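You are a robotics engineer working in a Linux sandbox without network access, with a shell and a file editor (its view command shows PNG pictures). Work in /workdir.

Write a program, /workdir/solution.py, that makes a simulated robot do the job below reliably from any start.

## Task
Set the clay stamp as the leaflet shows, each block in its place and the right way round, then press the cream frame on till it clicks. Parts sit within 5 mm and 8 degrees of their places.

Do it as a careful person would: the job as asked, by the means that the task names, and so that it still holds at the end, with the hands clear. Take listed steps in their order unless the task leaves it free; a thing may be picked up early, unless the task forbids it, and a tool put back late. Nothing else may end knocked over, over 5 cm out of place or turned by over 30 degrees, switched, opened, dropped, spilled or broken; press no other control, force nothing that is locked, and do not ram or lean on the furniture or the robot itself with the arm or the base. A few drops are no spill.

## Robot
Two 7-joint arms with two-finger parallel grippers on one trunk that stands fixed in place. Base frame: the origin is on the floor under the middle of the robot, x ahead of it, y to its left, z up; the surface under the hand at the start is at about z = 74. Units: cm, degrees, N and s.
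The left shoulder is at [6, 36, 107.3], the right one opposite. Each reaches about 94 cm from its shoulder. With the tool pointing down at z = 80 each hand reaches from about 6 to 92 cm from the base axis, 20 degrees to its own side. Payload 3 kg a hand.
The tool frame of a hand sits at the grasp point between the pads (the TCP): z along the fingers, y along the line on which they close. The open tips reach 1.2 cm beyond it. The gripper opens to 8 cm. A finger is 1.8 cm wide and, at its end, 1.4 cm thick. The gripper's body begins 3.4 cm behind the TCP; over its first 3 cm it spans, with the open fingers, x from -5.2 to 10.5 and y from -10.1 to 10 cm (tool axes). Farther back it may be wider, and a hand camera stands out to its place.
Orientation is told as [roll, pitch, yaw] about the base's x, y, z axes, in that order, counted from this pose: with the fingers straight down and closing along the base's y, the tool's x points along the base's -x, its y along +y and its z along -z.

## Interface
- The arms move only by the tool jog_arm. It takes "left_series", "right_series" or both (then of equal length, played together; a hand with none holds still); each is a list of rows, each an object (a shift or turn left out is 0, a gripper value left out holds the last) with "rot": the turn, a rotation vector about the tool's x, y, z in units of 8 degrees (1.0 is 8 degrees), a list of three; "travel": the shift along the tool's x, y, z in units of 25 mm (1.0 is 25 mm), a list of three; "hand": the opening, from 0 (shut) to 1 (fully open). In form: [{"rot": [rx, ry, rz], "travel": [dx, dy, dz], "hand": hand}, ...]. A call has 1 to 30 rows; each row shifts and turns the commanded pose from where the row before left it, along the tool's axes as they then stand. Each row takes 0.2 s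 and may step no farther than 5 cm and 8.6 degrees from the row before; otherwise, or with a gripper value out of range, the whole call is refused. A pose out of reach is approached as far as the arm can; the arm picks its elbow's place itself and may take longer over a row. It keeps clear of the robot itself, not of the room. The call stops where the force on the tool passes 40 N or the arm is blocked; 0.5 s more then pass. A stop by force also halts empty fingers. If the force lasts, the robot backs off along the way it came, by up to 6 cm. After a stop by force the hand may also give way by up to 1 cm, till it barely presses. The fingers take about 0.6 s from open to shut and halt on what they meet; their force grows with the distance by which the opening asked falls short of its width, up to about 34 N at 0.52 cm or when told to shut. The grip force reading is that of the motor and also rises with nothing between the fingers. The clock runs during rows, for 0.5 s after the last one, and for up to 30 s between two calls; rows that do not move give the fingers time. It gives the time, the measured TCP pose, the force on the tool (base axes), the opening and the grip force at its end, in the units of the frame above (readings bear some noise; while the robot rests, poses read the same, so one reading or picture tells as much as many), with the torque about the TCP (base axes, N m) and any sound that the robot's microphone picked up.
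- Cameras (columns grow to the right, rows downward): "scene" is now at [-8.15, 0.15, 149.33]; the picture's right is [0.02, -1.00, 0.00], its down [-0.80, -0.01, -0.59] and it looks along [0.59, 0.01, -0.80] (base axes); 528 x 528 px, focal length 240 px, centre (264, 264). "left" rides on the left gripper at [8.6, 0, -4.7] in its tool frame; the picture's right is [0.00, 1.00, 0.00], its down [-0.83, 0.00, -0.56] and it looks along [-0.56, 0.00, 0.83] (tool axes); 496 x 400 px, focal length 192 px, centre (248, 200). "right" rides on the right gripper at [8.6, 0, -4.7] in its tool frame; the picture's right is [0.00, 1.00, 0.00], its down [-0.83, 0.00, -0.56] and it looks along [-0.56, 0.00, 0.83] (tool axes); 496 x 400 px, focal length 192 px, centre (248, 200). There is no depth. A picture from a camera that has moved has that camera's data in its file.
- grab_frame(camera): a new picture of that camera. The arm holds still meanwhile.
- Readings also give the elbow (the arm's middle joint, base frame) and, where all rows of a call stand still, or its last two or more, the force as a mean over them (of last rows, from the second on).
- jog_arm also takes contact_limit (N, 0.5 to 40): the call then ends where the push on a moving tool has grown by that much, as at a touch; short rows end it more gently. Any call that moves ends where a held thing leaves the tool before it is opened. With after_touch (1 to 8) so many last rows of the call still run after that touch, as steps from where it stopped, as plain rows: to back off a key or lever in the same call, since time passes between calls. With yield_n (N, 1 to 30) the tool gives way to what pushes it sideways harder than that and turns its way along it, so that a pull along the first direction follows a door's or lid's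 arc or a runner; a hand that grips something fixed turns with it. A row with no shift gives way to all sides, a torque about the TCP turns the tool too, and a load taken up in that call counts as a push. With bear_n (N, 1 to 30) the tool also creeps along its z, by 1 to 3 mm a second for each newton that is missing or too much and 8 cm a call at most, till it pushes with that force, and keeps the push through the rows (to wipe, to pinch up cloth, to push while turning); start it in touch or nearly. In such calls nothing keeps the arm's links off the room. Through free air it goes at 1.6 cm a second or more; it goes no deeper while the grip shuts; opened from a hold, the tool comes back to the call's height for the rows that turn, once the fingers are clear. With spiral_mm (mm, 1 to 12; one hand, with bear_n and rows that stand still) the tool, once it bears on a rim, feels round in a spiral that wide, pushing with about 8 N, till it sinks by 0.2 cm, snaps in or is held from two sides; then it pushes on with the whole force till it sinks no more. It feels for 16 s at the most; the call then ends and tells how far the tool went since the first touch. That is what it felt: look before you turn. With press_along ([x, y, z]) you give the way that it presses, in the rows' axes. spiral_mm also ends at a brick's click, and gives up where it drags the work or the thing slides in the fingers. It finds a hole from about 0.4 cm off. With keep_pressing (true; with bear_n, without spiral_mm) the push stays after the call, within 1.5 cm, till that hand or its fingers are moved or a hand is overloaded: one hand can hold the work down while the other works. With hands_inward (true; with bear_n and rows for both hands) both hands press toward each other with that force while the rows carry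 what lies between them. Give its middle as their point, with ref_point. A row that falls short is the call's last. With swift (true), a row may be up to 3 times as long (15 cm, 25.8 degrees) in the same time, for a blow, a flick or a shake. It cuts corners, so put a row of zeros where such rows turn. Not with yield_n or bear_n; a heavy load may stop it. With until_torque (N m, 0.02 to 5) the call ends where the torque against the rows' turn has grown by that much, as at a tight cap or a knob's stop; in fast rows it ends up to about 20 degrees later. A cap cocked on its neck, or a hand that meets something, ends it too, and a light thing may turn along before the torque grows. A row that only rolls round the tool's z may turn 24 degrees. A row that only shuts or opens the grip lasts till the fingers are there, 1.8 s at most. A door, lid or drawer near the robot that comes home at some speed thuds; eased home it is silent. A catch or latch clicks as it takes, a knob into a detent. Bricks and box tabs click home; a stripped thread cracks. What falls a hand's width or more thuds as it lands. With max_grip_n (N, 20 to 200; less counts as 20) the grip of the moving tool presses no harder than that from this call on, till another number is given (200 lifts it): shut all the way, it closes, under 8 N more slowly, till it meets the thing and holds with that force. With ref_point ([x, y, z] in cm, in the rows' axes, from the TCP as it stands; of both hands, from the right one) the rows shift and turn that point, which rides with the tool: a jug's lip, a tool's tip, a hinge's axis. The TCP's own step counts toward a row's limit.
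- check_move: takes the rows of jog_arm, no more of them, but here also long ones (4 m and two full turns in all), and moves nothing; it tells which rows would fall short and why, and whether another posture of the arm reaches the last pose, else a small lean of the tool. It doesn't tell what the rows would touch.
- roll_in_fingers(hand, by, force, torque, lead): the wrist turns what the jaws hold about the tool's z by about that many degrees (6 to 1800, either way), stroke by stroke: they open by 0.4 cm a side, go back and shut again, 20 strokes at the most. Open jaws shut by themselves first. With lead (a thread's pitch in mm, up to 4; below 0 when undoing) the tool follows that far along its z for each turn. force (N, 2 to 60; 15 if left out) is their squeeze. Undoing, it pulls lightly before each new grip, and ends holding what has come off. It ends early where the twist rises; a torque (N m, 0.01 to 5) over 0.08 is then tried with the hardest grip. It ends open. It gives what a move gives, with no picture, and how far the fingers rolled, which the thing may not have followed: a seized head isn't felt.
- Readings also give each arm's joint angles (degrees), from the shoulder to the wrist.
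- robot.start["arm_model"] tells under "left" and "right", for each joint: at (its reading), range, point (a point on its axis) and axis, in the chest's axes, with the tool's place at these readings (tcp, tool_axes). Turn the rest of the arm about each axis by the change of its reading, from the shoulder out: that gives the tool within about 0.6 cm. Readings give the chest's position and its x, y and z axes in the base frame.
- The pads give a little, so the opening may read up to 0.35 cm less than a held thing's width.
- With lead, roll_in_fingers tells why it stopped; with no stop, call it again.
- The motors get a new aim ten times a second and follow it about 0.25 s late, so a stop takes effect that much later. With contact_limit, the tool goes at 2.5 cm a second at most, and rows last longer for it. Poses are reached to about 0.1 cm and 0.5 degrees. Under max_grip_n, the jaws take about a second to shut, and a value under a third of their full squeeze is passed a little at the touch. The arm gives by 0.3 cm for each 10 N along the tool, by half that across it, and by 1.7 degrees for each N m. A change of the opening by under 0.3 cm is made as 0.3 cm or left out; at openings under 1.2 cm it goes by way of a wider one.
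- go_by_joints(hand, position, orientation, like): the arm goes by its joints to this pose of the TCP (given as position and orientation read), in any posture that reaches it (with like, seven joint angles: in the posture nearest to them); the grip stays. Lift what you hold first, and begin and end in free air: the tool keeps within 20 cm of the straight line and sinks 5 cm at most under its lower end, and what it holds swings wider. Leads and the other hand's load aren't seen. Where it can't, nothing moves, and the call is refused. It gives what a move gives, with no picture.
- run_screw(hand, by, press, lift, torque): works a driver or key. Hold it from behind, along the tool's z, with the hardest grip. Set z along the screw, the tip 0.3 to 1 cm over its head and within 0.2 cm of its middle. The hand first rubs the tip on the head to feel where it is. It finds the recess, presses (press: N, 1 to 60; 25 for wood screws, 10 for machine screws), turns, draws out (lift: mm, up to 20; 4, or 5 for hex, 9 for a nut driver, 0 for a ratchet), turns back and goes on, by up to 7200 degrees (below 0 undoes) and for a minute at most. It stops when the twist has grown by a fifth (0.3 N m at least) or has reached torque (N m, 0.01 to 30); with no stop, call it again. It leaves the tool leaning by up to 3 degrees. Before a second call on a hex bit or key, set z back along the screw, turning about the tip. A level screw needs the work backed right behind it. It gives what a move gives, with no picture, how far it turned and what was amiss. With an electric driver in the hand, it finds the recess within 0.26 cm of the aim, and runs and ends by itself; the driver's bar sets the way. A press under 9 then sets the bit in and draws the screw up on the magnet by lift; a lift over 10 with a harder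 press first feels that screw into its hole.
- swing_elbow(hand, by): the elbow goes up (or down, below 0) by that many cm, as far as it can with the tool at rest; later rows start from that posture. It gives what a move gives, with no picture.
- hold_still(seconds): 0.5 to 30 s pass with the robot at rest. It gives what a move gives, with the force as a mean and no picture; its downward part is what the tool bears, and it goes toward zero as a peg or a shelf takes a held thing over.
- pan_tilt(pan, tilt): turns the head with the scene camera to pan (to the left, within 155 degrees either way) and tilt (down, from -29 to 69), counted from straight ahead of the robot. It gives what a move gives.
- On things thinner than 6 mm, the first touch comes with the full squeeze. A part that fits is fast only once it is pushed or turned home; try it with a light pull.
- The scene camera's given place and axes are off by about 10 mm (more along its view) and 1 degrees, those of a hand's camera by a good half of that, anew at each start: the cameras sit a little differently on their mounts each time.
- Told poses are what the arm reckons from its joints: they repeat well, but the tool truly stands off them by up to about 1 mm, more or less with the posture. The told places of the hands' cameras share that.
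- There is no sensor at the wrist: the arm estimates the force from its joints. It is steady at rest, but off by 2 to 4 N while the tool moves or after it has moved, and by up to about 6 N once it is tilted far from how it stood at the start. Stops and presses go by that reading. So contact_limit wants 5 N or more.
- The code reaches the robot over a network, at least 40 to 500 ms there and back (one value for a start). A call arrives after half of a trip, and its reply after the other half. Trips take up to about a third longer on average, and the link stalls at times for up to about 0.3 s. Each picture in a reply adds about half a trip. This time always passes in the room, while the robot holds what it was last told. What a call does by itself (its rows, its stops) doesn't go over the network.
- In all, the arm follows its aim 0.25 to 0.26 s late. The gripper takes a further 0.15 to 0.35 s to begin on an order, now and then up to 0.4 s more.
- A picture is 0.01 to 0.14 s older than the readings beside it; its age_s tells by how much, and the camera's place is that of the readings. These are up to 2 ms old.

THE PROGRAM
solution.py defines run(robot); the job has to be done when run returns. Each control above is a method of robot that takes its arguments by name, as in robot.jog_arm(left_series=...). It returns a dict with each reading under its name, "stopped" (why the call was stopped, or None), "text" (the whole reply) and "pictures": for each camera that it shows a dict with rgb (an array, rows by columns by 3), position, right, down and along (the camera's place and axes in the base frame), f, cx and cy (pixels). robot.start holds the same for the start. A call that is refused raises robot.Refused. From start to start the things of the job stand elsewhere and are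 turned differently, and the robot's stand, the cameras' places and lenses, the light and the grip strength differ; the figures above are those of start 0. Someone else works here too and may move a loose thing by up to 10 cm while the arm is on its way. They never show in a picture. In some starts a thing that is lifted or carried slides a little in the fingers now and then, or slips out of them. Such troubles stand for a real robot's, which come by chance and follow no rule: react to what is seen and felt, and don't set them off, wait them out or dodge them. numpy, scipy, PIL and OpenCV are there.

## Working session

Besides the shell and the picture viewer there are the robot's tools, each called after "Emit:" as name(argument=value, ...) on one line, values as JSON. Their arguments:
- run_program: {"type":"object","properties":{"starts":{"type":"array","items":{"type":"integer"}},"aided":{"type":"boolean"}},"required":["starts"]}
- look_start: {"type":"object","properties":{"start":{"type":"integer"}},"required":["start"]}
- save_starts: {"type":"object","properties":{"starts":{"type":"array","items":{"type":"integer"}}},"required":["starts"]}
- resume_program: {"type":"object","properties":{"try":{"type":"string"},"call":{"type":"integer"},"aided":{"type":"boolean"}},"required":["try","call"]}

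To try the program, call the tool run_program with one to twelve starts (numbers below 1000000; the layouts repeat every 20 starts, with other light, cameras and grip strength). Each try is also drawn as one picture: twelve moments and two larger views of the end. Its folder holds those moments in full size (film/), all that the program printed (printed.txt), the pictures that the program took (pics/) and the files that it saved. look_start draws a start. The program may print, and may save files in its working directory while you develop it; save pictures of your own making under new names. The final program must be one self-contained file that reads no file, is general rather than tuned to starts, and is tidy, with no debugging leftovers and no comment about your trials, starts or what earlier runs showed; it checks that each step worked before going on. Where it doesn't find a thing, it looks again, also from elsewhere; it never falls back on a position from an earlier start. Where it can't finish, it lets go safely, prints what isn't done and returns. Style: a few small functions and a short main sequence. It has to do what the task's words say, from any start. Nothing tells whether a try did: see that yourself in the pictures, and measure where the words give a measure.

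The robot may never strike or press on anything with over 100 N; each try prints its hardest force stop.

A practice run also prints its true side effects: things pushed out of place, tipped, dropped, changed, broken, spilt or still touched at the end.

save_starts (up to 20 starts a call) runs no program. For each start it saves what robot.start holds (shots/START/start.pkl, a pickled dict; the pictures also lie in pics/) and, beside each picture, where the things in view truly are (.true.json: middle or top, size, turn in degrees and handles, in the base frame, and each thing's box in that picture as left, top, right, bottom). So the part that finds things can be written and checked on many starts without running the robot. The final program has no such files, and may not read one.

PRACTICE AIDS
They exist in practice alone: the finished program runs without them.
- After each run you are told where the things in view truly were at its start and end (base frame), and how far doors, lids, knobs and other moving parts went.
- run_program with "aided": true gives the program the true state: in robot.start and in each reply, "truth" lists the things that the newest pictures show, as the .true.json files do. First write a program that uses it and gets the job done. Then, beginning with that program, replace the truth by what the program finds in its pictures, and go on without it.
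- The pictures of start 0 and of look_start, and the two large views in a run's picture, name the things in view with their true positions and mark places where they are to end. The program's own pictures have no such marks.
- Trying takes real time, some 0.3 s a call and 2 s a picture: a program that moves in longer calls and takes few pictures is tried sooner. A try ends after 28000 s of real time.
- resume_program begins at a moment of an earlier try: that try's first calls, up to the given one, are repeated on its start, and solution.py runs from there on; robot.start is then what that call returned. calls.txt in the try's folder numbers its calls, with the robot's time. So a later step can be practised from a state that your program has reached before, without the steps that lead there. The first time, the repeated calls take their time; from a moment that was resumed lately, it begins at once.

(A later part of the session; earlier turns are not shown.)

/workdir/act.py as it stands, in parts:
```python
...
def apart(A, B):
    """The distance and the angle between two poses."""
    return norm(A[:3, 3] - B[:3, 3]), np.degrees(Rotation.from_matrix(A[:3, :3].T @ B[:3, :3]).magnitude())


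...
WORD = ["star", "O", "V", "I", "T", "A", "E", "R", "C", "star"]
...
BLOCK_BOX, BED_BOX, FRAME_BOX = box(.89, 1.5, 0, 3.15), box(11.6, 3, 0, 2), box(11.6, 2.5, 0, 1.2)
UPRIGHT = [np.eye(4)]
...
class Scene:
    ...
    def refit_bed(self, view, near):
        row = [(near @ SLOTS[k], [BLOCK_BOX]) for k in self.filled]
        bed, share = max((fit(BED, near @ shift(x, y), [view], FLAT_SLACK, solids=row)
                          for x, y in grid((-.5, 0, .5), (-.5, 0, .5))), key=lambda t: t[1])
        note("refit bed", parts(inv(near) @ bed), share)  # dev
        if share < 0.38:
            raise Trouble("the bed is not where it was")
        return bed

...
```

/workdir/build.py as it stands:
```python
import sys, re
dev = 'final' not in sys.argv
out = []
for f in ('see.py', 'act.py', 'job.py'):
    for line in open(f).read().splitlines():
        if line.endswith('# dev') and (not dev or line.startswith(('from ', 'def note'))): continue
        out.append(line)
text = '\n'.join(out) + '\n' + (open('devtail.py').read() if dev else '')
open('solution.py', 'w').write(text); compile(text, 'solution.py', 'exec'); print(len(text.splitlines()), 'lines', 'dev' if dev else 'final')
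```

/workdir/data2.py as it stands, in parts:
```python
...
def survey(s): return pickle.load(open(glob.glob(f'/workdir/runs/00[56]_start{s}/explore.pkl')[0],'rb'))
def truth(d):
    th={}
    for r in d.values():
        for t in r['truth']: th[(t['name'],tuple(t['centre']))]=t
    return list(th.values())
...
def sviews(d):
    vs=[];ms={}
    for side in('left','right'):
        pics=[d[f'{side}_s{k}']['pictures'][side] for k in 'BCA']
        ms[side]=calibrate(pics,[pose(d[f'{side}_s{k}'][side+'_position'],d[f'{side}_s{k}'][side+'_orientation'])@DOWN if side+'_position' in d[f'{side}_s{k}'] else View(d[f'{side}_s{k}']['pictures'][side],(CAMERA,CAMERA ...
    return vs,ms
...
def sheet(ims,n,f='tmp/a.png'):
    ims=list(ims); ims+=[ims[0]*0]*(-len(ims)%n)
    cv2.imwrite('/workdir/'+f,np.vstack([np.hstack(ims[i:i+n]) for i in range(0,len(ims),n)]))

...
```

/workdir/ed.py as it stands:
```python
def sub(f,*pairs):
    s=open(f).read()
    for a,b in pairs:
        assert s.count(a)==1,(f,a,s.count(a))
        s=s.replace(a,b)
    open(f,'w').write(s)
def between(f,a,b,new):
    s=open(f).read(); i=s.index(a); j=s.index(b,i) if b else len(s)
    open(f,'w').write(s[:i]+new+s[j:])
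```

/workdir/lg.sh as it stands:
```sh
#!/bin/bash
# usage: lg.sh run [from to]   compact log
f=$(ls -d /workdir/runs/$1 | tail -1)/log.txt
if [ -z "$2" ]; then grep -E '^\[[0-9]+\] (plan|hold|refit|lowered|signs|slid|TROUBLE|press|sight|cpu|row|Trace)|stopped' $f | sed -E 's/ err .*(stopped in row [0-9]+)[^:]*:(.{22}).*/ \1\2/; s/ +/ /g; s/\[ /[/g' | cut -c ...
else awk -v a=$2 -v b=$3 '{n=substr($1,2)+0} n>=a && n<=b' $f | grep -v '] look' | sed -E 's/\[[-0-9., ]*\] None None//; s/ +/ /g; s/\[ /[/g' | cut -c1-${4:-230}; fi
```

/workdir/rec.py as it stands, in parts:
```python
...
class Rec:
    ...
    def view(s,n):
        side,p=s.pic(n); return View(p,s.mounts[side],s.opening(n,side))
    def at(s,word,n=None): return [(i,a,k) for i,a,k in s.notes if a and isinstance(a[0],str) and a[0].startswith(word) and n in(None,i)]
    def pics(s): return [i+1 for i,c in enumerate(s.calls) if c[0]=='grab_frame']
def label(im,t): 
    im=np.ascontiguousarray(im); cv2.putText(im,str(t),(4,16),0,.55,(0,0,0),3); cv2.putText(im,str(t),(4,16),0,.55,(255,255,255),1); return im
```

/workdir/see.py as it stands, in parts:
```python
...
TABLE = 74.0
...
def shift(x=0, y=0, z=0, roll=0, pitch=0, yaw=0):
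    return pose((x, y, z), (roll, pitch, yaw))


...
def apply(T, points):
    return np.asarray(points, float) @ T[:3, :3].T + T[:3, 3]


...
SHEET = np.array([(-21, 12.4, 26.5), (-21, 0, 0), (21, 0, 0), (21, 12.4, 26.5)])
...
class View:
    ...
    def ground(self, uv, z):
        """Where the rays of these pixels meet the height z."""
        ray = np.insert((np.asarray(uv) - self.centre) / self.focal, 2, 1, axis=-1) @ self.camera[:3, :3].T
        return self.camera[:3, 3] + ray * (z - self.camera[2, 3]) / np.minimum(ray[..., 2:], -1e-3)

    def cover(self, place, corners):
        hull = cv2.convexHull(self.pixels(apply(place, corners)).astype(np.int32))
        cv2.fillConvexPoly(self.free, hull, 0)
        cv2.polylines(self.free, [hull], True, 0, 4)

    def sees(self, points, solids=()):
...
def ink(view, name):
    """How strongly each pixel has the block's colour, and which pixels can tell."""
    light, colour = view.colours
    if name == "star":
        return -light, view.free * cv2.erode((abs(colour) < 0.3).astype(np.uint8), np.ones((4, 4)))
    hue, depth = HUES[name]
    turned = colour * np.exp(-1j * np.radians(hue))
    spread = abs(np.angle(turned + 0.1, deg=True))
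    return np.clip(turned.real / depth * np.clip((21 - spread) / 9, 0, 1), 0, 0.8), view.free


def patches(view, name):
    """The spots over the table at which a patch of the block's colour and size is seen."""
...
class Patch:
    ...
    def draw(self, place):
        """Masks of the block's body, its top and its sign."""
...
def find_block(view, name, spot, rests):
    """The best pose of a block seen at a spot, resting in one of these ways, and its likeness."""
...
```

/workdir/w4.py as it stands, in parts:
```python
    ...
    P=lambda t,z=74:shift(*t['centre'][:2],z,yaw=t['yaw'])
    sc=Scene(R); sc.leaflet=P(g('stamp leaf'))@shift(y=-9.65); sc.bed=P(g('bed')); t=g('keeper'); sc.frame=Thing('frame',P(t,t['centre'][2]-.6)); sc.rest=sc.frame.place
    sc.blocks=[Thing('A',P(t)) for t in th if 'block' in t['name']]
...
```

```bash
cd /workdir && cat > w5.py <<'E'
from rec import *
# star patches at several thresholds: found / false, over survey views and close looks
def pat(view,th):
    image, valid = ink(view, 'star')
    width = 2 * round(2.5 * view.focal / (view.camera[2, 3] - TABLE)) + 1
    image = cv2.morphologyEx(image, cv2.MORPH_TOPHAT, np.ones((width, width)))
    mask = cv2.morphologyEx((image > th) * valid, cv2.MORPH_OPEN, np.ones((2, 2)))
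    _, _, stats, centres = cv2.connectedComponentsWithStats(cv2.morphologyEx(mask, cv2.MORPH_CLOSE, np.ones((5, 5))))
    for area, spot in zip(stats[1:, 4], view.ground(centres[1:], TABLE + 1.5)):
        size = area * (apply(inv(view.camera), spot)[2] / view.focal) ** 2
        if 1.5 < size < 25 and 24 < spot[0] < 95 and abs(spot[1]) < 60: yield spot
sets=[]
for s in range(20):
    d=survey(s); th=truth(d); vs,_=sviews(d); sets.append(('far',vs,[t['centre'] for t in th if 'star' in t['name']]))
for s,st,ns in ((29,[(67.2,18.6,75.6)],(20,40,61)),(34,[(53.9,15.9,75.6)],(63,69)),(23,[(68.3,15.3,75.6)],(19,)),(26,[(72.5,7.6,75.6)],(19,))):
    r=Rec(f'012_start{s}'); sets.append(('near',[r.view(n) for n in ns],st))
for th in (.45,.55,.65,.75,.85):
    res={'far':[0,0,0],'near':[0,0,0]}; worst=9
    for kind,vs,stars in sets:
        cnt=[0]*len(stars)
        for v in vs:
            sp=list(pat(v,th))
            for i,c in enumerate(stars):
                if v.sees(np.array([c],float))[0]:
                    res[kind][1]+=1; hit=any(norm(q-c)<2 for q in sp); res[kind][0]+=hit; cnt[i]+=hit
            res[kind][2]+=sum(all(norm(q-c)>2 for c in stars) for q in sp)
        if kind=='far': worst=min(worst,*cnt)
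    print(th,res,worst)
E
python w5.py
```

```text
0.45 {'far': [172, 172, 739], 'near': [1, 7, 38]} 1
0.55 {'far': [171, 172, 738], 'near': [3, 7, 41]} 1
0.65 {'far': [168, 172, 614], 'near': [6, 7, 32]} 1
0.75 {'far': [162, 172, 561], 'near': [6, 7, 27]} 1
0.85 {'far': [158, 172, 412], 'near': [6, 7, 25]} 0
```

```bash
cd /workdir && python - <<'E'
from ed import *
sub('see.py',('''    if name == "star":
        width = 2 * round(2.5 * view.focal / (view.camera[2, 3] - TABLE)) + 1
        image = cv2.morphologyEx(image, cv2.MORPH_TOPHAT, np.ones((width, width)))
''','''    if name == "star":
        width = 2 * round(2.5 * view.focal / (view.camera[2, 3] - TABLE)) + 1
        image = cv2.morphologyEx(image, cv2.MORPH_TOPHAT, np.ones((width, width))) - 0.2
'''))
E
cat > w6.py <<'E'
from rec import *
out=[]
for s in range(20):
    d=survey(s); th=truth(d); vs,_=sviews(d); g=lambda n:[t for t in th if n in t['name']][0]
    P=lambda t,z=74:shift(*t['centre'][:2],z,yaw=t['yaw'])
    for v in vs:
        v.cover(P(g('stamp leaf'))@shift(y=-9.65),SHEET); v.cover(P(g('bed')),BED_BOX); v.cover(P(g('keeper'),g('keeper')['centre'][2]-.6),FRAME_BOX)
    C=np.array([t['centre'] for t in th if 'block' in t['name']])
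    far=np.min([norm(C[:,:2]-(6,y),axis=1) for y in(36,-36)],0).max(); rows=[]
    for name in dict.fromkeys(WORD):
        S=[find_block(v,name,sp,UPRIGHT) for v in vs for sp in patches(v,name)]; F=[]
        for p,l in sorted(S,key=lambda t:-t[1]):
            if all(apart(p,o)[0]>2 for o in F):
                F.append(p); L=[t[1] for t in S if apart(p,t[0])[0]<=2]; n=sum(v.sees(apply(p,[(0,0,1.5)]))[0] for v in vs)
                rows.append((name,norm(C[:,:2]-p[:2,3],axis=1).min()<1.5,p[:2,3],L,n))
    out.append((far,rows))
pickle.dump(out,open('tmp/loc.pkl','wb'))
E
time python w6.py; python - <<'E'
import pickle,numpy as np
out=pickle.load(open('/workdir/tmp/loc.pkl','rb')); print([round(f) for f,_ in out])
for pen in (0,.1,.2):
    sc=lambda r:sum(max(l-.3,0) for l in r[3])-pen*max(r[4]-sum(l>.3 for l in r[3]),0)
    real=[];fal=[]
    for s,(f,rows) in enumerate(out):
        for name in {r[0] for r in rows}:
            R=sorted([r for r in rows if r[0]==name and r[1]],key=sc)[::-1][:1+(name=='star')]
            real+=[(round(sc(r),2),s,name,r[4]) for r in R]; fal+=[(round(sc(r),2),s,name,*r[2].round().tolist(),r[4]) for r in rows if r[0]==name and not any(r is q for q in R)]
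    print(pen,len(real),str(sorted(real)[:6]).replace('np.float64','').replace('np.int64','').replace('np.float32',''),'\n   ',str(sorted(fal)[::-1][:8]).replace('np.float64','').replace('np.int64','').replace('np.float32',''))
E
```

```text
[83, 85, 73, 77, 75, 71, 76, 74, 71, 67, 77, 67, 79, 61, 64, 71, 75, 70, 71, 72]
0 200 [((0.16), 2, 'A', (2)), ((0.3), 13, 'E', (3)), ((0.37), 17, 'O', (1)), ((0.42), 19, 'E', (3)), ((0.44), 5, 'E', (3)), ((0.46), 17, 'star', (2))] 
    [((2.08), 14, 'V', 69.0, -23.0, (5)), ((2.01), 16, 'V', 76.0, -27.0, (5)), ((1.15), 18, 'O', 65.0, 24.0, (5)), ((1.04), 13, 'star', 91.0, -43.0, (3)), ((0.69), 14, 'star', 92.0, -48.0, (4)), ((0.67), 17, 'star', 91.0, -38.0, (4)), ((0.56), 6, 'star', 97.0, 52.0, (2)), ((0.5), 19, 'I', 94.0, 33.0, (4))]
0.1 200 [((0.06), 2, 'A', (2)), ((0.3), 13, 'E', (3)), ((0.34), 5, 'E', (3)), ((0.37), 17, 'O', (1)), ((0.42), 19, 'E', (3)), ((0.44), 2, 'R', (2))] 
    [((1.98), 14, 'V', 69.0, -23.0, (5)), ((1.91), 16, 'V', 76.0, -27.0, (5)), ((1.04), 13, 'star', 91.0, -43.0, (3)), ((0.85), 18, 'O', 65.0, 24.0, (5)), ((0.49), 14, 'star', 92.0, -48.0, (4)), ((0.47), 17, 'star', 91.0, -38.0, (4)), ((0.46), 6, 'star', 97.0, 52.0, (2)), ((0.28), 2, 'star', 90.0, -43.0, (3))]
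0.2 200 [((-0.04), 2, 'A', (2)), ((0.24), 5, 'E', (3)), ((0.3), 13, 'E', (3)), ((0.34), 2, 'R', (2)), ((0.35), 13, 'R', (2)), ((0.37), 17, 'O', (1))] 
    [((1.88), 14, 'V', 69.0, -23.0, (5)), ((1.81), 16, 'V', 76.0, -27.0, (5)), ((1.04), 13, 'star', 91.0, -43.0, (3)), ((0.55), 18, 'O', 65.0, 24.0, (5)), ((0.36), 6, 'star', 97.0, 52.0, (2)), ((0.29), 14, 'star', 92.0, -48.0, (4)), ((0.27), 17, 'star', 91.0, -38.0, (4)), ((0.22), 13, 'star', 92.0, 61.0, (2))]
real	1m16.445s
user	1m15.842s
sys	0m1.220s
```

```bash
cd /workdir && python - <<'E'
from ed import *
sub('see.py',('24 < spot[0] < 95','24 < spot[0] < 88'))
E
python build.py
```

```text
1013 lines dev
```

Emit:
run_program(starts=[40,41,42,44,45,47,48,50,51,54])

```text
start 40: the program ran to its end; ended at 393 s after 200 calls; force stops 0; side effects: none; picture: runs/013_start40/film.png
truly, at the start (base frame, cm): steel stamp bed middle [50.1, -12.9, 75.6], turned -161.0 degrees; star block middle [61.3, 2.9, 75.6], turned -64.0 degrees; letter block middle [74.5, -45.3, 75.6], turned -86.0 degrees; letter block middle [67.9, 0.0, 75.6], turned -34.0 degrees; letter block middle [69.7, -40.0, 75.6], turned 155.0 degrees; letter block middle [84.3, 10.0, 75.6], turned 55.0 degrees; letter block middle [68.1, -24.9, 75.6], turned -99.0 degrees; letter block middle [57.3, -1.2, 75.6], turned -79.0 degrees; letter block middle [75.4, -24.4, 75.6], turned 175.0 degrees; letter block middle [66.8, 25.8, 75.6], turned 10.0 degrees; star block middle [50.9, -28.1, 75.6], turned 94.0 degrees; keeper frame middle [77.6, -6.4, 75.8], turned 80.0 degrees; frame rest middle [77.3, -5.6, 74.6], turned -92.0 degrees
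truly, at the end (base frame, cm): steel stamp bed middle [50.1, -12.9, 75.6], turned -161.0 degrees; star block middle [42.4, -15.6, 76.8], turned -161.0 degrees; letter block middle [44.1, -15.1, 76.8], turned -161.0 degrees; letter block middle [45.8, -14.5, 76.8], turned -161.0 degrees; letter block middle [47.4, -13.9, 76.8], turned -161.0 degrees; letter block middle [49.1, -13.3, 76.8], turned -161.0 degrees; letter block middle [51.1, -12.6, 76.8], turned -161.0 degrees; letter block middle [52.8, -12.0, 76.8], turned -161.0 degrees; letter block middle [54.5, -11.4, 76.8], turned -161.0 degrees; letter block middle [56.2, -10.9, 76.8], turned 19.0 degrees; star block middle [57.8, -10.3, 76.8], turned 19.0 degrees; keeper frame middle [50.1, -12.9, 76.7], turned 19.0 degrees
the A block is not where it was

start 41: the program ran to its end; ended at 671 s after 319 calls; force stops 0; side effects: none; picture: runs/013_start41/film.png
truly, at the start (base frame, cm): steel stamp bed middle [61.7, -4.9, 75.6], turned -126.0 degrees; star block middle [71.6, 12.3, 75.6], turned 40.0 degrees; letter block middle [68.5, -27.1, 75.6], turned -135.0 degrees; letter block middle [57.1, 14.7, 75.6], turned -123.0 degrees; letter block middle [71.6, -38.0, 75.6], turned 0.0 degrees; letter block middle [87.5, 11.8, 75.6], turned 23.0 degrees; letter block middle [63.0, -25.0, 75.6], turned -101.0 degrees; letter block middle [57.1, 8.9, 75.6], turned -88.0 degrees; letter block middle [68.6, -19.4, 75.6], turned 77.0 degrees; letter block middle [71.8, 28.8, 75.6], turned -117.0 degrees; star block middle [50.9, -29.9, 75.6], turned 106.0 degrees; keeper frame middle [77.5, -8.8, 75.8], turned -95.0 degrees; frame rest middle [77.5, -8.8, 74.6], turned -95.0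 degrees; stamp leaflet middle [96.7, -17.4, 87.3], turned -101.0 degrees
truly, at the end (base frame, cm): steel stamp bed middle [61.7, -4.9, 75.6], turned -126.0 degrees; star block middle [56.9, -11.5, 76.8], turned -126.0 degrees; letter block middle [58.0, -10.2, 76.8], turned -126.0 degrees; letter block middle [59.0, -8.7, 76.8], turned -126.0 degrees; letter block middle [60.0, -7.3, 76.8], turned -126.0 degrees; letter block middle [61.1, -5.9, 76.8], turned -126.0 degrees; letter block middle [62.4, -4.1, 76.8], turned -126.0 degrees; letter block middle [63.4, -2.6, 76.8], turned -126.0 degrees; letter block middle [64.5, -1.2, 76.8], turned -126.0 degrees; letter block middle [65.5, 0.2, 76.8], turned 54.0 degrees; star block middle [66.5, 1.7, 76.8], turned 54.0 degrees; keeper frame middle [77.5, -8.8, 75.8], turned -95.0 degrees
the A block is not where it was
the A block is not where it was
the A block is not where it was
no hand can take the A
the A block is not where it was
no hand can take the A
the A block is not where it was
the row is not right

start 42: the program ran to its end; ended at 420 s after 217 calls; force stops 0; side effects: none; picture: runs/013_start42/film.png
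truly, at the start (base frame, cm): steel stamp bed middle [40.9, 5.3, 75.6], turned 60.0 degrees; star block middle [52.9, 30.4, 75.6], turned -90.0 degrees; letter block middle [47.0, -32.4, 75.6], turned -94.0 degrees; letter block middle [43.9, 21.6, 75.6], turned 100.0 degrees; letter block middle [78.7, -26.4, 75.6], turned 92.0 degrees; letter block middle [45.6, 29.7, 75.6], turned -47.0 degrees; letter block middle [41.4, -10.2, 75.6], turned -131.0 degrees; letter block middle [66.7, 13.7, 75.6], turned -70.0 degrees; letter block middle [62.0, -28.4, 75.6], turned 157.0 degrees; letter block middle [53.6, 37.9, 75.6], turned -55.0 degrees; star block middle [41.9, -30.9, 75.6], turned 168.0 degrees; keeper frame middle [71.3, -3.8, 75.7], turned 98.0 degrees; frame rest middle [68.0, -1.0, 74.6], turned -90.0 degrees; small clay petal middle [62.8, 67.8, 77.5], turned -90.0 degrees; stamp leaflet middle [89.0, 2.6, 87.3], turned -90.0 degrees; clay candle seat middle [69.7, 65.2, 76.1], turned -90.0 degrees
truly, at the end (base frame, cm): steel stamp bed middle [40.9, 5.3, 75.6], turned 60.0 degrees; star block middle [45.0, 12.4, 76.8], turned -120.0 degrees; letter block middle [44.1, 10.9, 76.8], turned 60.0 degrees; letter block middle [43.2, 9.4, 76.8], turned 61.0 degrees; letter block middle [42.3, 7.8, 76.8], turned 61.0 degrees; letter block middle [41.4, 6.3, 76.8], turned 60.0 degrees; letter block middle [40.4, 4.4, 76.8], turned 62.0 degrees; letter block middle [39.5, 2.8, 76.8], turned -120.0 degrees; letter block middle [38.7, 1.3, 76.8], turned 60.0 degrees; letter block middle [37.8, -0.2, 76.8], turned -120.0 degrees; star block middle [36.9, -1.8, 76.8], turned -120.0 degrees; keeper frame middle [40.9, 5.3, 76.7], turned 60.0 degrees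; spacer tube middle [51.5, -80.8, 81.5], turned -90.0 degrees
stopped in row 5 (right hand): the held thing left the tool; the commanded pose is now the measured one

start 44: the program ran to its end; ended at 369 s after 209 calls; force stops 1, the hardest at 40 N; side effects: none; picture: runs/013_start44/film.png
truly, at the start (base frame, cm): steel stamp bed middle [40.1, 12.2, 75.6], turned -154.0 degrees; star block middle [63.3, 31.9, 75.6], turned 131.0 degrees; letter block middle [53.3, -9.7, 75.6], turned -147.0 degrees; letter block middle [44.9, 32.6, 75.6], turned 99.0 degrees; letter block middle [75.2, -10.1, 75.6], turned -55.0 degrees; letter block middle [53.4, 36.7, 75.6], turned -55.0 degrees; letter block middle [73.3, 2.2, 75.6], turned -132.0 degrees; letter block middle [52.2, 25.5, 75.6], turned -176.0 degrees; letter block middle [63.0, -15.7, 75.6], turned 162.0 degrees; letter block middle [47.9, 37.4, 75.6], turned 136.0 degrees; star block middle [67.9, -21.2, 75.6], turned 87.0 degrees; keeper frame middle [67.0, 15.8, 75.8], turned -92.0 degrees; frame rest middle [67.0, 15.8, 74.6], turned -92.0 degrees; stamp leaflet middle [93.0, 9.8, 87.3], turned -97.0 degrees
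truly, at the end (base frame, cm): steel stamp bed middle [40.1, 12.2, 75.6], turned -154.0 degrees; star block middle [47.5, 15.7, 76.8], turned 26.0 degrees; letter block middle [34.4, 9.4, 76.8], turned -154.0 degrees; letter block middle [36.0, 10.1, 76.8], turned -154.0 degrees; letter block middle [37.6, 10.9, 76.8], turned -154.0 degrees; letter block middle [39.2, 11.7, 76.8], turned -154.0 degrees; letter block middle [41.0, 12.6, 76.8], turned -154.0 degrees; letter block middle [42.7, 13.4, 76.8], turned -154.0 degrees; letter block middle [44.3, 14.2, 76.8], turned -154.0 degrees; letter block middle [45.9, 15.0, 76.8], turned 26.0 degrees; star block middle [32.9, 8.6, 76.8], turned -154.0 degrees; keeper frame middle [40.2, 12.2, 76.9], turned -154.0 degrees; spacer tube middle [56.5, -70.8, 81.5], turned -90.0 degrees; spacer tube middle [66.5, -70.8, 81.5], turned -90.0 degrees
the E block is not where it was

start 45: the program ran to its end; ended at 423 s after 211 calls; force stops 0; side effects: none; picture: runs/013_start45/film.png
truly, at the start (base frame, cm): steel stamp bed middle [57.5, -6.7, 75.6], turned 89.0 degrees; star block middle [64.0, 22.3, 75.6], turned -34.0 degrees; letter block middle [67.0, -36.0, 75.6], turned -137.0 degrees; letter block middle [60.4, 16.2, 75.6], turned -5.0 degrees; letter block middle [57.4, -29.7, 75.6], turned -87.0 degrees; letter block middle [76.0, 21.6, 75.6], turned 77.0 degrees; letter block middle [48.8, -12.5, 75.6], turned -87.0 degrees; letter block middle [49.5, 0.6, 75.6], turned 23.0 degrees; letter block middle [52.4, -22.3, 75.6], turned 149.0 degrees; letter block middle [47.7, 31.8, 75.6], turned -62.0 degrees; star block middle [47.1, -32.7, 75.6], turned -156.0 degrees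; keeper frame middle [72.0, -6.2, 75.8], turned -82.0 degrees; frame rest middle [72.0, -6.2, 74.6], turned -82.0 degrees; stamp leaflet middle [90.2, -2.4, 87.3], turned -89.0 degrees
truly, at the end (base frame, cm): steel stamp bed middle [57.5, -6.7, 75.6], turned 89.0 degrees; star block middle [57.7, 1.4, 76.8], turned -91.0 degrees; letter block middle [57.7, -0.3, 76.8], turned 89.0 degrees; letter block middle [57.7, -2.1, 76.8], turned 89.0 degrees; letter block middle [57.6, -3.8, 76.8], turned 89.0 degrees; letter block middle [57.6, -5.6, 76.8], turned 89.0 degrees; letter block middle [57.5, -7.5, 76.8], turned 89.0 degrees; letter block middle [57.5, -9.5, 76.8], turned 89.0 degrees; letter block middle [57.4, -11.3, 76.8], turned 89.0 degrees; letter block middle [57.4, -13.1, 76.8], turned -91.0 degrees; star block middle [57.3, -14.8, 76.8], turned -91.0 degrees; keeper frame middle [57.5, -6.7, 76.7], turned -91.0 degrees; small clay petal middle [62.8, 62.8, 77.5], turned -90.0 degrees

start 47: the program ran to its end; ended at 373 s after 198 calls; force stops 0; side effects: none; picture: runs/013_start47/film.png
truly, at the start (base frame, cm): steel stamp bed middle [60.4, -3.5, 75.6], turned -168.0 degrees; star block middle [73.0, 20.3, 75.6], turned 141.0 degrees; letter block middle [66.8, -40.8, 75.6], turned -33.0 degrees; letter block middle [72.5, 6.9, 75.6], turned 161.0 degrees; letter block middle [67.9, -29.8, 75.6], turned 59.0 degrees; letter block middle [79.5, 29.2, 75.6], turned 88.0 degrees; letter block middle [58.9, -20.3, 75.6], turned -118.0 degrees; letter block middle [64.2, 10.7, 75.6], turned -5.0 degrees; letter block middle [73.0, -15.2, 75.6], turned -151.0 degrees; letter block middle [55.4, 24.9, 75.6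], turned -150.0 degrees; star block middle [47.8, -20.4, 75.6], turned -15.0 degrees; keeper frame middle [79.8, 4.6, 75.8], turned -97.0 degrees
truly, at the end (base frame, cm): steel stamp bed middle [60.4, -3.5, 75.6], turned -168.0 degrees; star block middle [52.5, -5.2, 76.8], turned -168.0 degrees; letter block middle [54.2, -4.8, 76.8], turned -168.0 degrees; letter block middle [55.9, -4.4, 76.8], turned -168.0 degrees; letter block middle [57.6, -4.0, 76.8], turned -168.0 degrees; letter block middle [59.3, -3.7, 76.8], turned -168.0 degrees; letter block middle [61.4, -3.2, 76.8], turned -168.0 degrees; letter block middle [63.2, -2.9, 76.8], turned 12.0 degrees; letter block middle [64.9, -2.5, 76.8], turned -168.0 degrees; letter block middle [66.6, -2.1, 76.8], turned -168.0 degrees; star block middle [68.3, -1.7, 76.8], turned 12.0 degrees; keeper frame middle [60.4, -3.5, 76.7], turned -168.0 degrees

start 48: the program ran to its end; ended at 444 s after 238 calls; force stops 0; side effects: none; picture: runs/013_start48/film.png
truly, at the start (base frame, cm): steel stamp bed middle [57.3, -8.9, 75.6], turned 11.0 degrees; star block middle [73.8, 13.9, 75.6], turned -77.0 degrees; letter block middle [61.3, -29.4, 75.6], turned -162.0 degrees; letter block middle [65.5, 28.2, 75.6], turned -27.0 degrees; letter block middle [72.1, -28.4, 75.6], turned -64.0 degrees; letter block middle [75.8, 23.6, 75.6], turned 81.0 degrees; letter block middle [65.7, -24.1, 75.6], turned -122.0 degrees; letter block middle [56.9, 11.8, 75.6], turned -174.0 degrees; letter block middle [59.4, -23.9, 75.6], turned -175.0 degrees; letter block middle [70.6, 35.7, 75.6], turned 163.0 degrees; star block middle [60.7, -18.6, 75.6], turned 72.0 degrees; keeper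 frame middle [81.3, -2.6, 75.8], turned -94.0 degrees; frame rest middle [81.3, -2.6, 74.6], turned -94.0 degrees
truly, at the end (base frame, cm): steel stamp bed middle [51.7, -2.7, 75.6], turned 13.0 degrees; star block middle [59.6, -0.8, 76.8], turned -166.0 degrees; letter block middle [57.9, -1.2, 76.8], turned 14.0 degrees; letter block middle [56.2, -1.6, 76.8], turned 14.0 degrees; letter block middle [54.5, -2.0, 76.8], turned 13.0 degrees; letter block middle [52.8, -2.4, 76.8], turned 13.0 degrees; letter block middle [50.7, -2.9, 76.8], turned 13.0 degrees; letter block middle [48.9, -3.3, 76.8], turned -167.0 degrees; letter block middle [47.2, -3.7, 76.8], turned 14.0 degrees; letter block middle [45.5, -4.2, 76.8], turned -166.0 degrees; star block middle [43.8, -4.6, 76.8], turned 13.0 degrees; keeper frame middle [51.7, -2.7, 76.7], turned 13.0 degrees
the bed is not where it was
stopped in row 4 (right hand): the held thing left the tool; the commanded pose is now the measured one

start 50: the program ran to its end; ended at 647 s after 348 calls; force stops 0; side effects: none; picture: runs/013_start50/film.png
truly, at the start (base frame, cm): steel stamp bed middle [68.8, -6.6, 75.6], turned 101.0 degrees; star block middle [78.0, 10.3, 75.6], turned 123.0 degrees; letter block middle [55.9, -32.6, 75.6], turned 124.0 degrees; letter block middle [62.8, 21.3, 75.6], turned 119.0 degrees; letter block middle [75.1, -24.5, 75.6], turned -112.0 degrees; letter block middle [76.4, 20.5, 75.6], turned -64.0 degrees; letter block middle [60.0, -20.6, 75.6], turned -82.0 degrees; letter block middle [60.1, 2.0, 75.6], turned -105.0 degrees; letter block middle [81.8, -22.2, 75.6], turned -138.0 degrees; letter block middle [51.9, 21.6, 75.6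], turned -45.0 degrees; star block middle [76.1, -33.5, 75.6], turned -54.0 degrees; keeper frame middle [80.4, -5.9, 75.8], turned 84.0 degrees
truly, at the end (base frame, cm): steel stamp bed middle [68.8, -6.6, 75.6], turned 101.0 degrees; star block middle [67.3, 1.4, 76.8], turned 101.0 degrees; letter block middle [67.6, -0.3, 76.8], turned 101.0 degrees; letter block middle [67.9, -2.0, 76.8], turned 101.0 degrees; letter block middle [68.3, -3.7, 76.8], turned 101.0 degrees; letter block middle [68.6, -5.5, 76.8], turned 101.0 degrees; letter block middle [68.9, -7.2, 76.8], turned 101.0 degrees; letter block middle [69.3, -9.4, 76.8], turned -79.0 degrees; letter block middle [69.7, -11.1, 76.8], turned 101.0 degrees; letter block middle [69.9, -12.8, 76.8], turned -79.0 degrees; star block middle [70.3, -14.6, 76.8], turned 100.0 degrees; keeper frame middle [68.8, -6.6, 76.7], turned 101.0 degrees
the O did not go in
the O did not go in
the I did not go in

start 51: the program ran to its end; ended at 397 s after 230 calls; force stops 0; side effects: none; picture: runs/013_start51/film.png
truly, at the start (base frame, cm): steel stamp bed middle [38.4, -11.9, 75.6], turned -114.0 degrees; star block middle [68.4, 12.6, 75.6], turned 4.0 degrees; letter block middle [67.6, -42.2, 75.6], turned 174.0 degrees; letter block middle [49.2, 20.3, 75.6], turned -164.0 degrees; letter block middle [54.4, -39.9, 75.6], turned -7.0 degrees; letter block middle [65.2, 18.3, 75.6], turned 6.0 degrees; letter block middle [55.8, -30.5, 75.6], turned 112.0 degrees; letter block middle [52.2, 14.8, 75.6], turned -56.0 degrees; letter block middle [53.5, -21.0, 75.6], turned -155.0 degrees; letter block middle [58.8, 32.9, 75.6], turned -6.0 degrees; star block middle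 [49.7, -26.6, 75.6], turned -112.0 degrees; keeper frame middle [62.9, -9.3, 75.3], turned 104.0 degrees; frame rest middle [59.2, -9.4, 74.6], turned -68.0 degrees
truly, at the end (base frame, cm): steel stamp bed middle [38.4, -11.9, 75.6], turned -114.0 degrees; star block middle [35.0, -19.3, 76.8], turned -114.0 degrees; letter block middle [35.8, -17.8, 76.8], turned -114.0 degrees; letter block middle [36.5, -16.1, 76.8], turned -114.0 degrees; letter block middle [37.2, -14.5, 76.8], turned -114.0 degrees; letter block middle [38.0, -12.9, 76.8], turned -114.0 degrees; letter block middle [38.8, -11.1, 76.8], turned -114.0 degrees; letter block middle [39.6, -9.4, 76.8], turned -115.0 degrees; letter block middle [40.3, -7.8, 76.8], turned -114.0 degrees; letter block middle [41.0, -6.2, 76.8], turned -114.0 degrees; star block middle [41.7, -4.6, 76.8], turned -114.0 degrees; keeper frame middle [38.4, -11.9, 76.7], turned 66.0 degrees; small clay petal middle [62.8, 57.8, 77.5], turned -90.0 degrees; small clay petal middle [62.8, 66.0, 77.5], turned -90.0 degrees; small petal drying board middle [66.4, 65.2, 75.0], turned -90.0 degrees
stopped in row 11 (left hand): the held thing left the tool; the commanded pose is now the measured one

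start 54: the program ran to its end; ended at 488 s after 266 calls; force stops 0; side effects: none; picture: runs/013_start54/film.png
truly, at the start (base frame, cm): steel stamp bed middle [50.7, -4.7, 75.6], turned 128.0 degrees; star block middle [56.4, 16.7, 75.6], turned 159.0 degrees; letter block middle [64.5, -42.5, 75.6], turned -129.0 degrees; letter block middle [60.0, 10.7, 75.6], turned -3.0 degrees; letter block middle [61.2, -32.7, 75.6], turned -171.0 degrees; letter block middle [60.5, 23.9, 75.6], turned 68.0 degrees; letter block middle [51.4, -24.0, 75.6], turned 4.0 degrees; letter block middle [46.7, 10.4, 75.6], turned -35.0 degrees; letter block middle [69.4, -24.2, 75.6], turned -157.0 degrees; letter block middle [48.4, 33.5, 75.6], turned 50.0 degrees; star block middle [60.9, -27.6, 75.6], turned -120.0 degrees; keeper frame middle [68.9, -2.9, 75.8], turned -102.0 degrees; frame rest middle [68.9, -2.9, 74.6], turned -102.0 degrees; stamp leaflet middle [88.0, -9.8, 87.3], turned -92.0 degrees; bud vase middle [94.5, 34.0, 80.0], turned -90.0 degrees; clay candle seat middle [69.7, 60.2, 76.1], turned -90.0 degrees
truly, at the end (base frame, cm): steel stamp bed middle [50.7, -4.7, 75.6], turned 128.0 degrees; star block middle [45.7, 1.7, 76.8], turned 129.0 degrees; letter block middle [46.8, 0.3, 76.8], turned 129.0 degrees; letter block middle [47.8, -1.1, 76.8], turned 129.0 degrees; letter block middle [49.0, -2.4, 76.8], turned 129.0 degrees; letter block middle [50.1, -3.8, 76.8], turned 129.0 degrees; letter block middle [51.2, -5.2, 76.8], turned 129.0 degrees; letter block middle [52.5, -6.9, 76.8], turned -51.0 degrees; letter block middle [53.6, -8.3, 76.8], turned 129.0 degrees; letter block middle [54.7, -9.6, 76.8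], turned -51.0 degrees; star block middle [55.8, -11.0, 76.8], turned -51.0 degrees; keeper frame middle [50.7, -4.7, 76.7], turned -51.0 degrees; small clay petal middle [62.8, 62.8, 77.5], turned -90.0 degrees
stopped in row 4 (left hand): the held thing left the tool; the commanded pose is now the measured one
the T did not go in
```

```bash
cd /workdir; ls runs/013_start44; echo "--44"; ./lg.sh 013_start44 | tail -9 | cut -c1-200;  ./lg.sh 013_start44 202 205 420 | grep move; grep -h -E '^\[[0-9]+\] (press|refit by)' runs/013*/log.txt | sed -E 's/ +/ /g; s/\[ /[/g; s/^\[[0-9]+\] //' | paste - - - ; echo "--41"; ./lg.sh 013_start41 | grep -E ' A |TROUBLE|row' | grep -v 'row.*True' | cut -c1-120 | head -50
```

```text
calls.txt
film
film.png
log.txt
pics
printed.txt
record.pkl
solution.py
--44
[198] hold frame [0.13 -0.03 0.12 -0.2 -0.82 0.25] 0.52
[198] signs [[0.37, 0.68, 0.88, 0.93, 0.79, 0.91, 0.89, 0.89, 0.93], [-0.7, 0.2, 0.2, 0.2, 0.15, 0.25, 0.25, 0.2, 0.2], [0.1, -0.05, -0.1, -0.15, -0.1
[198] refit by signs 0.19 -0.10 0.00
[200] move left [41.47 12.64 77.35 0.2 0.82 -154.01] stopped in row 16 the force on the tool
[200] lowered [-0.17 -0.1 0.54 0.1 0.18 0.11]
[201] move left [41.57 12.81 75. 0.3 1. -153.9 ] stopped in row 14 the force on the tool
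[201] press False [-0.21 -0.12 0.12 0.2 -0.12 0.21]
[207] press seen [-0.2 -0. 0.17 -0.11 0.2 -0.04] 0.64
[209] cpu 20.82
[203] move left [41.6 12.85 83.67 0.4 0.7 -153.8 ] err [-0.01 0. 0.12 0.3 0.2 0. ] F [-0.1, -0.3, -2.1] 5.96 
[204] move left [40. 42. 100. 0. 0. 0.] err [-0.01 -0.18 -0.21 -0.5 0. -0.2 ] F [1.1, 0.3, -1.8] 5.96 
refit by signs 0.10 0.04 0.13	press True [-0.03 -0.05 0. -0.25 0.29 -0.11]	press seen [-0.16 -0.09 -0.08 -0.02 -0.06 0.15] 0.69
refit by signs -0.02 -0.08 0.16	press True [0.05 -0.04 0.12 0.16 -0.18 -0.66]	press seen [-0.05 -0.05 0.13 -0.03 0.06 -0.38] 0.71
refit by signs 0.19 -0.10 0.00	press False [-0.21 -0.12 0.12 0.2 -0.12 0.21]	press seen [-0.2 -0. 0.17 -0.11 0.2 -0.04] 0.64
refit by signs -0.02 -0.05 -0.00	press True [0.09 0.04 0.11 0.4 -0.14 0.06]	press seen [0.04 0.05 0.02 -0.15 0.1 0.02] 0.77
refit by signs -0.26 0.05 0.26	press True [0.29 -0.03 0.07 0.01 0.04 0.26]	press seen [0.09 -0.08 0.07 0.15 0.19 0.32] 0.69
refit by signs 0.04 -0.16 0.77	press True [0.12 0.03 0.05 -0.29 0.49 -0.35]	press seen [0.05 0.04 -0.01 0.1 0.16 -0.29] 0.73
refit by signs 0.13 0.00 0.00	press True [-0.06 0.05 0.01 0.36 -0. 0.48]	press seen [-0.11 0.12 0.03 -0.05 0.19 0.19] 0.77
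refit by signs 0.00 -0.22 -0.11	press True [-0.07 -0.01 0.01 0.05 0.34 0.1 ]	press seen [0.04 -0.04 0.01 -0.01 0.02 0.27] 0.66
refit by signs -0.04 -0.14 0.44	press True [0.08 0. 0.12 0.41 -0.06 -0.25]	press seen [0.02 0.1 -0.01 0.05 -0.14 -0.37] 0.84
--41
[28] move left [56.94 -11.74 77.7 0. -1.18 -126.13] stopped in row 9 the force on the tool
[42] move right [57.95 -10.14 77.68 0. -1.28 53.79] stopped in row 9 the force on the tool
[55] move right [58.94 -8.72 77.69 -0. -1.01 53.88] stopped in row 7 the force on the tool
[70] move right [60. -7.28 77.6 0. -1.83 53.83] stopped in row 9 the force on the tool
[72] plan A left [-0.7 0. 2.61 0. 42. 180. ] [70. 12. 74. 0. 0. 27.1]
[75] sight A [87.63 11.82 22.98] from [87.88 12.03 27.1 ] 0.55
[75] sight A [87.64 11.83 23.59] from [87.88 12.03 27.1 ] 0.55
[75] TROUBLE the A block is not where it was
[91] plan A left [-0.7 0. 2.61 0. 42. 180. ] [70. 12. 74. 0. 0. 28.3]
[94] sight A [87.7 11.88 24.36] from [88. 12.06 28.3 ] 0.51
[94] sight A [87.7 11.88 23.48] from [88. 12.06 28.3 ] 0.51
[94] TROUBLE the A block is not where it was
[110] plan A left [-0.7 0. 2.61 0. 42. 180. ] [70. 12. 74. 0. 0. 30.3]
[113] sight A [87.63 11.84 23.04] from [87.93 12.08 30.3 ] 0.57
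[113] sight A [87.62 11.84 22.98] from [87.93 12.08 30.3 ] 0.57
[113] TROUBLE the A block is not where it was
[130] TROUBLE no hand can take the A
[147] plan A left [-0.7 0. 2.61 0. 42. 180. ] [70. 12. 74. 0. 0. 28.08]
[151] sight A [87.65 11.84 22.69] from [87.54 12.07 28.08] 0.58
[151] sight A [87.65 11.84 22.52] from [87.54 12.07 28.08] 0.58
[151] TROUBLE the A block is not where it was
[167] TROUBLE no hand can take the A
[185] plan A left [-0.7 0. 2.61 0. 42. 180. ] [70. 12. 74. 0. 0. 29.17]
[189] sight A [87.66 11.85 26.06] from [87.89 12.04 29.17] 0.52
[189] sight A [87.66 11.85 25.39] from [87.89 12.04 29.17] 0.52
[189] TROUBLE the A block is not where it was
[205] plan A left [-0.7 0. 2.61 0. 42. 180. ] [70. 12. 74. 0. 0. 24.53]
[208] sight A [87.63 11.87 22.31] from [87.47 11.87 24.53] 0.65
[208] plan A left [-0.7 0. 2.61 0. 42. 180. ] [70. 12. 74. 0. 0. 22.31]
[216] plan A left [-0.2 0. 2.3 0. 0. 0. ] direct
[218] sight A [69.91 12.11 21.52] from [70. 12. 22.31] 0.63
[218] plan A left [-0.2 0. 2.3 0. 0. 0. ] direct
[224] hold A [-0.02 0. 0.05 -0. 0.38 0. ] 1
[226] move left [61.75 -5.19 77.6 0. -0.38 -125.65] stopped in row 16 the force on the tool
[230] hold A [-0.01 0. 0. 0. 0.11 -0. ] 1
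[233] move left [61.19 -5.95 77.59 0. -0.49 -125.64] stopped in row 8 the force on the tool
[247] move right [66.7 1.92 77.62 0. -0.78 53.86] stopped in row 7 the force on the tool
[261] move left [65.73 0.42 77.53 -0. -0.09 -125.69] stopped in row 9 the force on the tool
[286] move right [64.61 -0.95 77.63 0. -0.51 53.84] stopped in row 7 the force on the tool
[299] move right [63.48 -2.36 77.65 -0. -0.51 54.27] stopped in row 9 the force on the tool
[315] row T 0.60 0.60 -0.30 -0.60 False
[315] TROUBLE the row is not right
```

```bash
cd /workdir && python - <<'E'
from rec import *
for d in sorted(glob.glob('runs/013*')):
    r=Rec(d[5:]); 
    for n,a,k in r.at('press')[:1]:
        c=r.calls[n-1]; side='left' if 'left_series' in c[1] else 'right'; p=r.calls[n-2][2]
        print(d[-2:],side,c[2]['stopped'][:150] if d[-2:] in('44','45') else c[2]['stopped'][:18],c[2][side+'_force'],c[2][side+'_grip_force'],c[2][side+'_position'],p[side+'_position'][2],c[2].get('heard'),p.get('heard'),round(c[2]['time_s']-p['time_s'],1))
r=Rec('013_start44'); r2=Rec('013_start45'); print(r.calls[200][2]['text'][:200])
sheet([label(draw(r.view(207),k=2.5,crop=((40.1,12.2,76),(900,300))),44),label(draw(r2.view(r2.pics()[-1]),k=2.5,crop=((57.5,-6.7,76),(900,300))),45)],1)
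E
```

```text
40 right stopped in row 15  [0.4, 0.6, 0.9] 42.0 [48.72, -13.44, 77.57] 77.75 snap None 3.8
42 right stopped in row 17  [-0.1, 1.9, 0.6] 35.0 [40.21, 4.06, 77.47] 77.86 snap None 4.2
44 left stopped in row 14 (left hand): the force on the tool passed its limit at 40 N (the readings are from after the stop); the commanded pose is now the me [-2.1, 0.7, 1.2] 32.5 [41.6, 12.85, 77.47] 77.9 None None 3.3
45 right stopped in row 15 (right hand): the force on the tool changed by as much as was asked; the commanded pose now lies on the row's line, as far along as  [-2.5, 0.5, 1.5] 41.2 [57.44, -8.07, 77.49] 77.62 snap None 3.9
47 left stopped in row 18  [-1.8, 0.0, 0.7] 38.6 [61.88, -3.09, 77.54] 77.73 snap None 4.3
48 right stopped in row 17  [2.3, -3.1, 3.1] 31.0 [53.21, -2.31, 77.76] 78.24 snap None 4.1
50 right stopped in row 19  [-4.2, 0.6, 3.0] 44.2 [69.07, -8.01, 77.63] 77.8 snap None 4.6
51 right stopped in row 14  [-2.7, 3.8, 2.7] 38.0 [37.82, -13.22, 77.53] 77.67 snap None 3.4
54 right stopped in row 15  [-0.5, 1.0, 4.8] 28.1 [51.74, -5.82, 77.42] 77.63 snap None 3.9
time_s: 353.7
left_position: [41.6, 12.85, 77.47]
left_orientation: [0.4, 0.7, -153.8]
left_force: [-2.1, 0.7, 1.2]
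left_moment: [-0.22, 0.02, -0.03]
left_opening: 4.96
left_grip_force: 32.5
left_join
```

View /workdir/tmp/a.png

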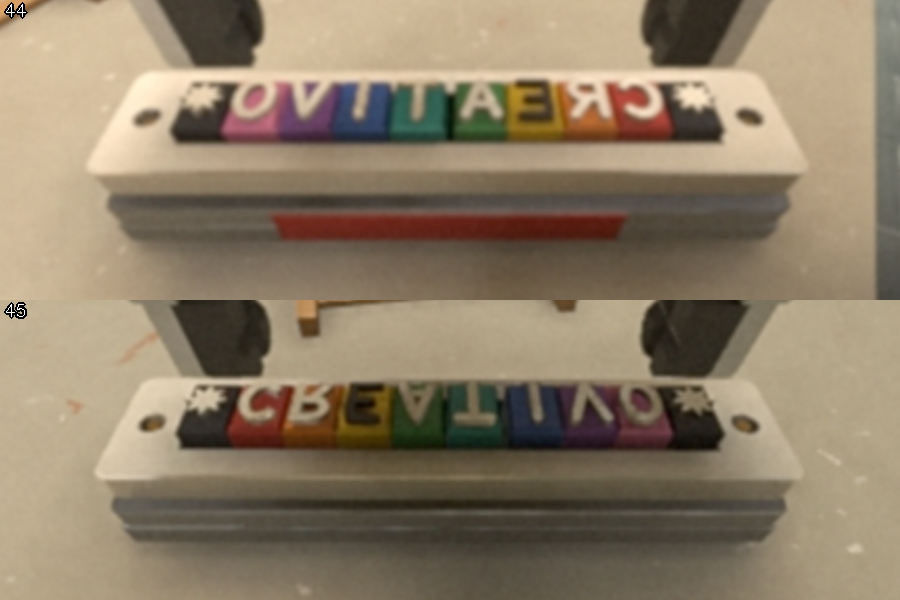

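```bash
cd /workdir && for s in 42 48 51 54; do grep -B3 'held thing left' runs/013_start$s/log.txt | grep -v look | head -4 | tail -3 | sed -E 's/ err.*//; s/ +/ /g; s/\[ /[/g' | cut -c1-70 | paste -sd' '; done; echo; for s in 41 50 54 48; do echo "-- $s"; ./lg.sh 013_start$s | grep -E 'hold|lowered|slid|refit|TROU' | sed -E 's/ 0\. 0\. 0\./ /; s/refit bed/rb/' | awk '/lowered/ && $5>0.3 {print h, r, $0} /hold/{h=$0} /rb/{r=$0}' | cut -c1-200; done; grep -h slid runs/013*/log.txt | tr -d '[]' | awk '{a[$3]=a[$3]" "$4} END{for(k in a) print k,a[k]}'
```

```text
[178] fingers 1.18 34.80 [-1.7, 1.3, 3.1] None None [179] move right [69.83 -5.47 82.92 12.59 -0.55 97.95] [180] move right [60.34 -13.75 81.55 0. 0. 97.95]
[171] move right [57.08 11.76 76.3 0. 0. -173.99] [172] fingers 2.33 30.80 [2.2, 0.7, 1.0] None None [173] move right [57.08 11.76 82.5 0. 0. -173.99]
[78] fingers 2.34 38.20 [-0.7, -1.3, 1.9] None None [79] move left [65.02 18.25 82.5 0. 0. 6. ] [80] move left [33.35 -6.26 82.45 0. 0. -114.88]
[94] fingers 2.35 28.00 [-1.3, -0.7, 1.1] None None [95] move left [60.28 23.77 82.5 0. 0. -112.71] [96] move left [43.51 -6.76 82.45 0. 0. -51.05]

-- 41
[224] hold A [-0.02 0. 0.05 -0. 0.38 0. ] 1 [224] rb [-0.16 0.28  0.09] 0.79 [226] lowered [0.23 -0.16 0.5 0.1 -0.12 -0.25]
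-- 50
[107] hold star [-0.04 0. -0.07 0. 0.86 -0. ] 1 [107] rb [0.27 -0.06  0.04] 0.82 [109] lowered [0.07 0.08 0.47 0. 0.26 0.23]
[126] hold O [-0. 0. 0.1 -0. 0.08 -0. ] 1 [126] rb [0.08 0.02  0.08] 0.75 [128] lowered [-0.06 0.03 0.47 0.4 -0.02 0. ]
[132] hold O [-0. 0. -0. 0. 0.08 0. ] 1 [132] rb [-0. -0.05  -0.05] 0.80 [134] lowered [0.06 0.07 0.59 0. 0.16 -0.04]
[138] hold O [-0. 0. -0. 0. 0.08 -0. ] 1 [138] rb [0.01  0. 0.08] 0.76 [140] lowered [0.09 0.05 0.62 0.3 -0.05 0.28]
[171] hold O [-0.04 0. -0.01 -0. 0.87 0. ] 1 [171] rb [0.06 0.05  0.74] 0.78 [173] lowered [0.02 0.04 0.52 0.2 0.07 -0.19]
[177] hold O [-0.02 -0. 0.01 -0. 0.36 -0. ] 1 [177] rb [0.01 -0.01  -0.04] 0.76 [179] lowered [0.05 0.06 0.41 0.3 -0.07 0.25]
[183] hold O [-0. 0. -0. -0. 0.1 -0. ] 1 [183] rb [-0.02 -0.  0.07] 0.79 [185] lowered [-0.07 0.05 0.55 -0.1 -0.36 0.17]
[217] hold O [-0.04 0. 0.05 0. 0.89 0. ] 1 [217] rb [0.09 0.01  0.65] 0.74 [219] lowered [0.08 0.09 0.54 0.2 0.19 -0.07]
[223] hold O [-0. -0. -0. 0. 0.1 -0. ] 1 [223] rb [0. 0.04  0.09] 0.71 [225] lowered [-0.08 0.03 0.55 -0.1 -0.12 -0.16]
[242] hold V [0.02 0. 0.07 -0. -0.38 -0. ] 1 [242] rb [-0.04 0.07  -0.66] 0.75 [244] lowered [-0.03 -0.02 0.56 0.3 0.02 0.1 ]
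[261] hold I [-0.03 0. 0.06 -0. 0.62 0. ] 1 [261] rb [0.12 -0.09  0.45] 0.74 [263] lowered [0.07 0.07 0.53 -0. 0.02 0.47]
[267] hold I [-0.02 0. -0.01 0. 0.36 0. ] 1 [267] rb [0.03 -0.01  -0.05] 0.74 [269] lowered [-0.06 0.07 0.53 0. -0.12 0.03]
[273] hold I [-0. 0. -0. 0. 0.1 -0. ] 1 [273] rb [-0.01 0.01  0.08] 0.78 [275] lowered [-0.01 0.09 0.49 0.1 0.18 0.35]
-- 54
[39] hold C [0.02 -0. 0.16 -0. -0.53 -0. ] 1 [39] rb [-0.07 -0.02  -1.06] 0.86 [41] lowered [-0.14 0.01 0.65 0. 0.17 -0.19]
[45] hold C [0.02 0. -0. 0. -0.55 -0. ] 1 [45] rb [0. 0.02  0.03] 0.87 [47] lowered [-0. 0.05 0.57 0.1 -0.37 -0.22]
[77] hold E [-0.04 0. 0.15 0. 0.83 -0. ] 1 [77] rb [0. -0.01  -0.06] 0.80 [79] lowered [0.07 0.02 0.59 0.2 0.23 -0.25]
[198] hold T [-0.05 0. -0. 0. 1.06 -0. ] 1 [198] rb [0.43 -0.18  0.06] 0.65 [200] lowered [0.05 -0.01 0.63 0.2 0.46 0.3 ]
[204] hold T [-0.03 0. -0. 0. 0.56 0. ] 1 [204] rb [-0.03 -0.01  -0.07] 0.85 [206] lowered [0.08 -0.02 0.69 0. 0.22 -0.03]
[210] hold T [-0.01 -0. 0.01 -0. 0.3 0. ] 1 [210] rb [0.02 0.03  0.06] 0.83 [212] lowered [0.06 0.07 0.51 0. 0.12 0.3 ]
[257] hold frame [0.05 -0.02 0.14 0.01 0.04 -0.07] 0.64 [249] rb [0.05 0.2  -0.46] 0.83 [259] lowered [0.05 0.04 0.33 0.11 -0.06 -0.05]
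-- 48
[227] hold frame [-0.02 -0.03 0.01 -0.38 0.29 0.03] 0.55 [219] rb [-0. 0.08  -0.53] 0.79 [229] lowered [0.11 0.11 0.51 -0.29 -0.11 -0.35]
0  0.03 -0.03 0. 0.04 0.17 0.03 0.25 0.24 0.14 0. 0.52 0.52 0.5
1  -0.04 0.03 0.15 -0.08 -0.1 0.23 -0.07 -0.01 0.1 -0.01
2  -0.02 -0.03 -0.08 -0.05 0.01 -0.07 -0.13 0.02 -0.11 0.01
3  0.04 -0.09 0.17 -0.05 -0.08 -0.02 0.14 -0.11 0.09 0.36 0.36 0.36
5  0.06 0.11 0.06 -0.1 -0.03 0.12 0.11 0.25 0.12 0.02
6  0.08 0.04 -0.02 0.08 0.17 0.14 0.26 -0.09 0.07 0.06
7  0.01 -0.11 -0.06 0.16 -0.05 0.06 0.15 0.11 -0.09 0.11
8  0.08 -0.06 -0.08 0.06 0.13 0.03 0.13 -0.09 -0.09 0.05
9  -0.06 0.13 0.26 0.02 -0.05 -0.04 -0.27 -0.27 -0.27 0.1 0.13 -0.1
```

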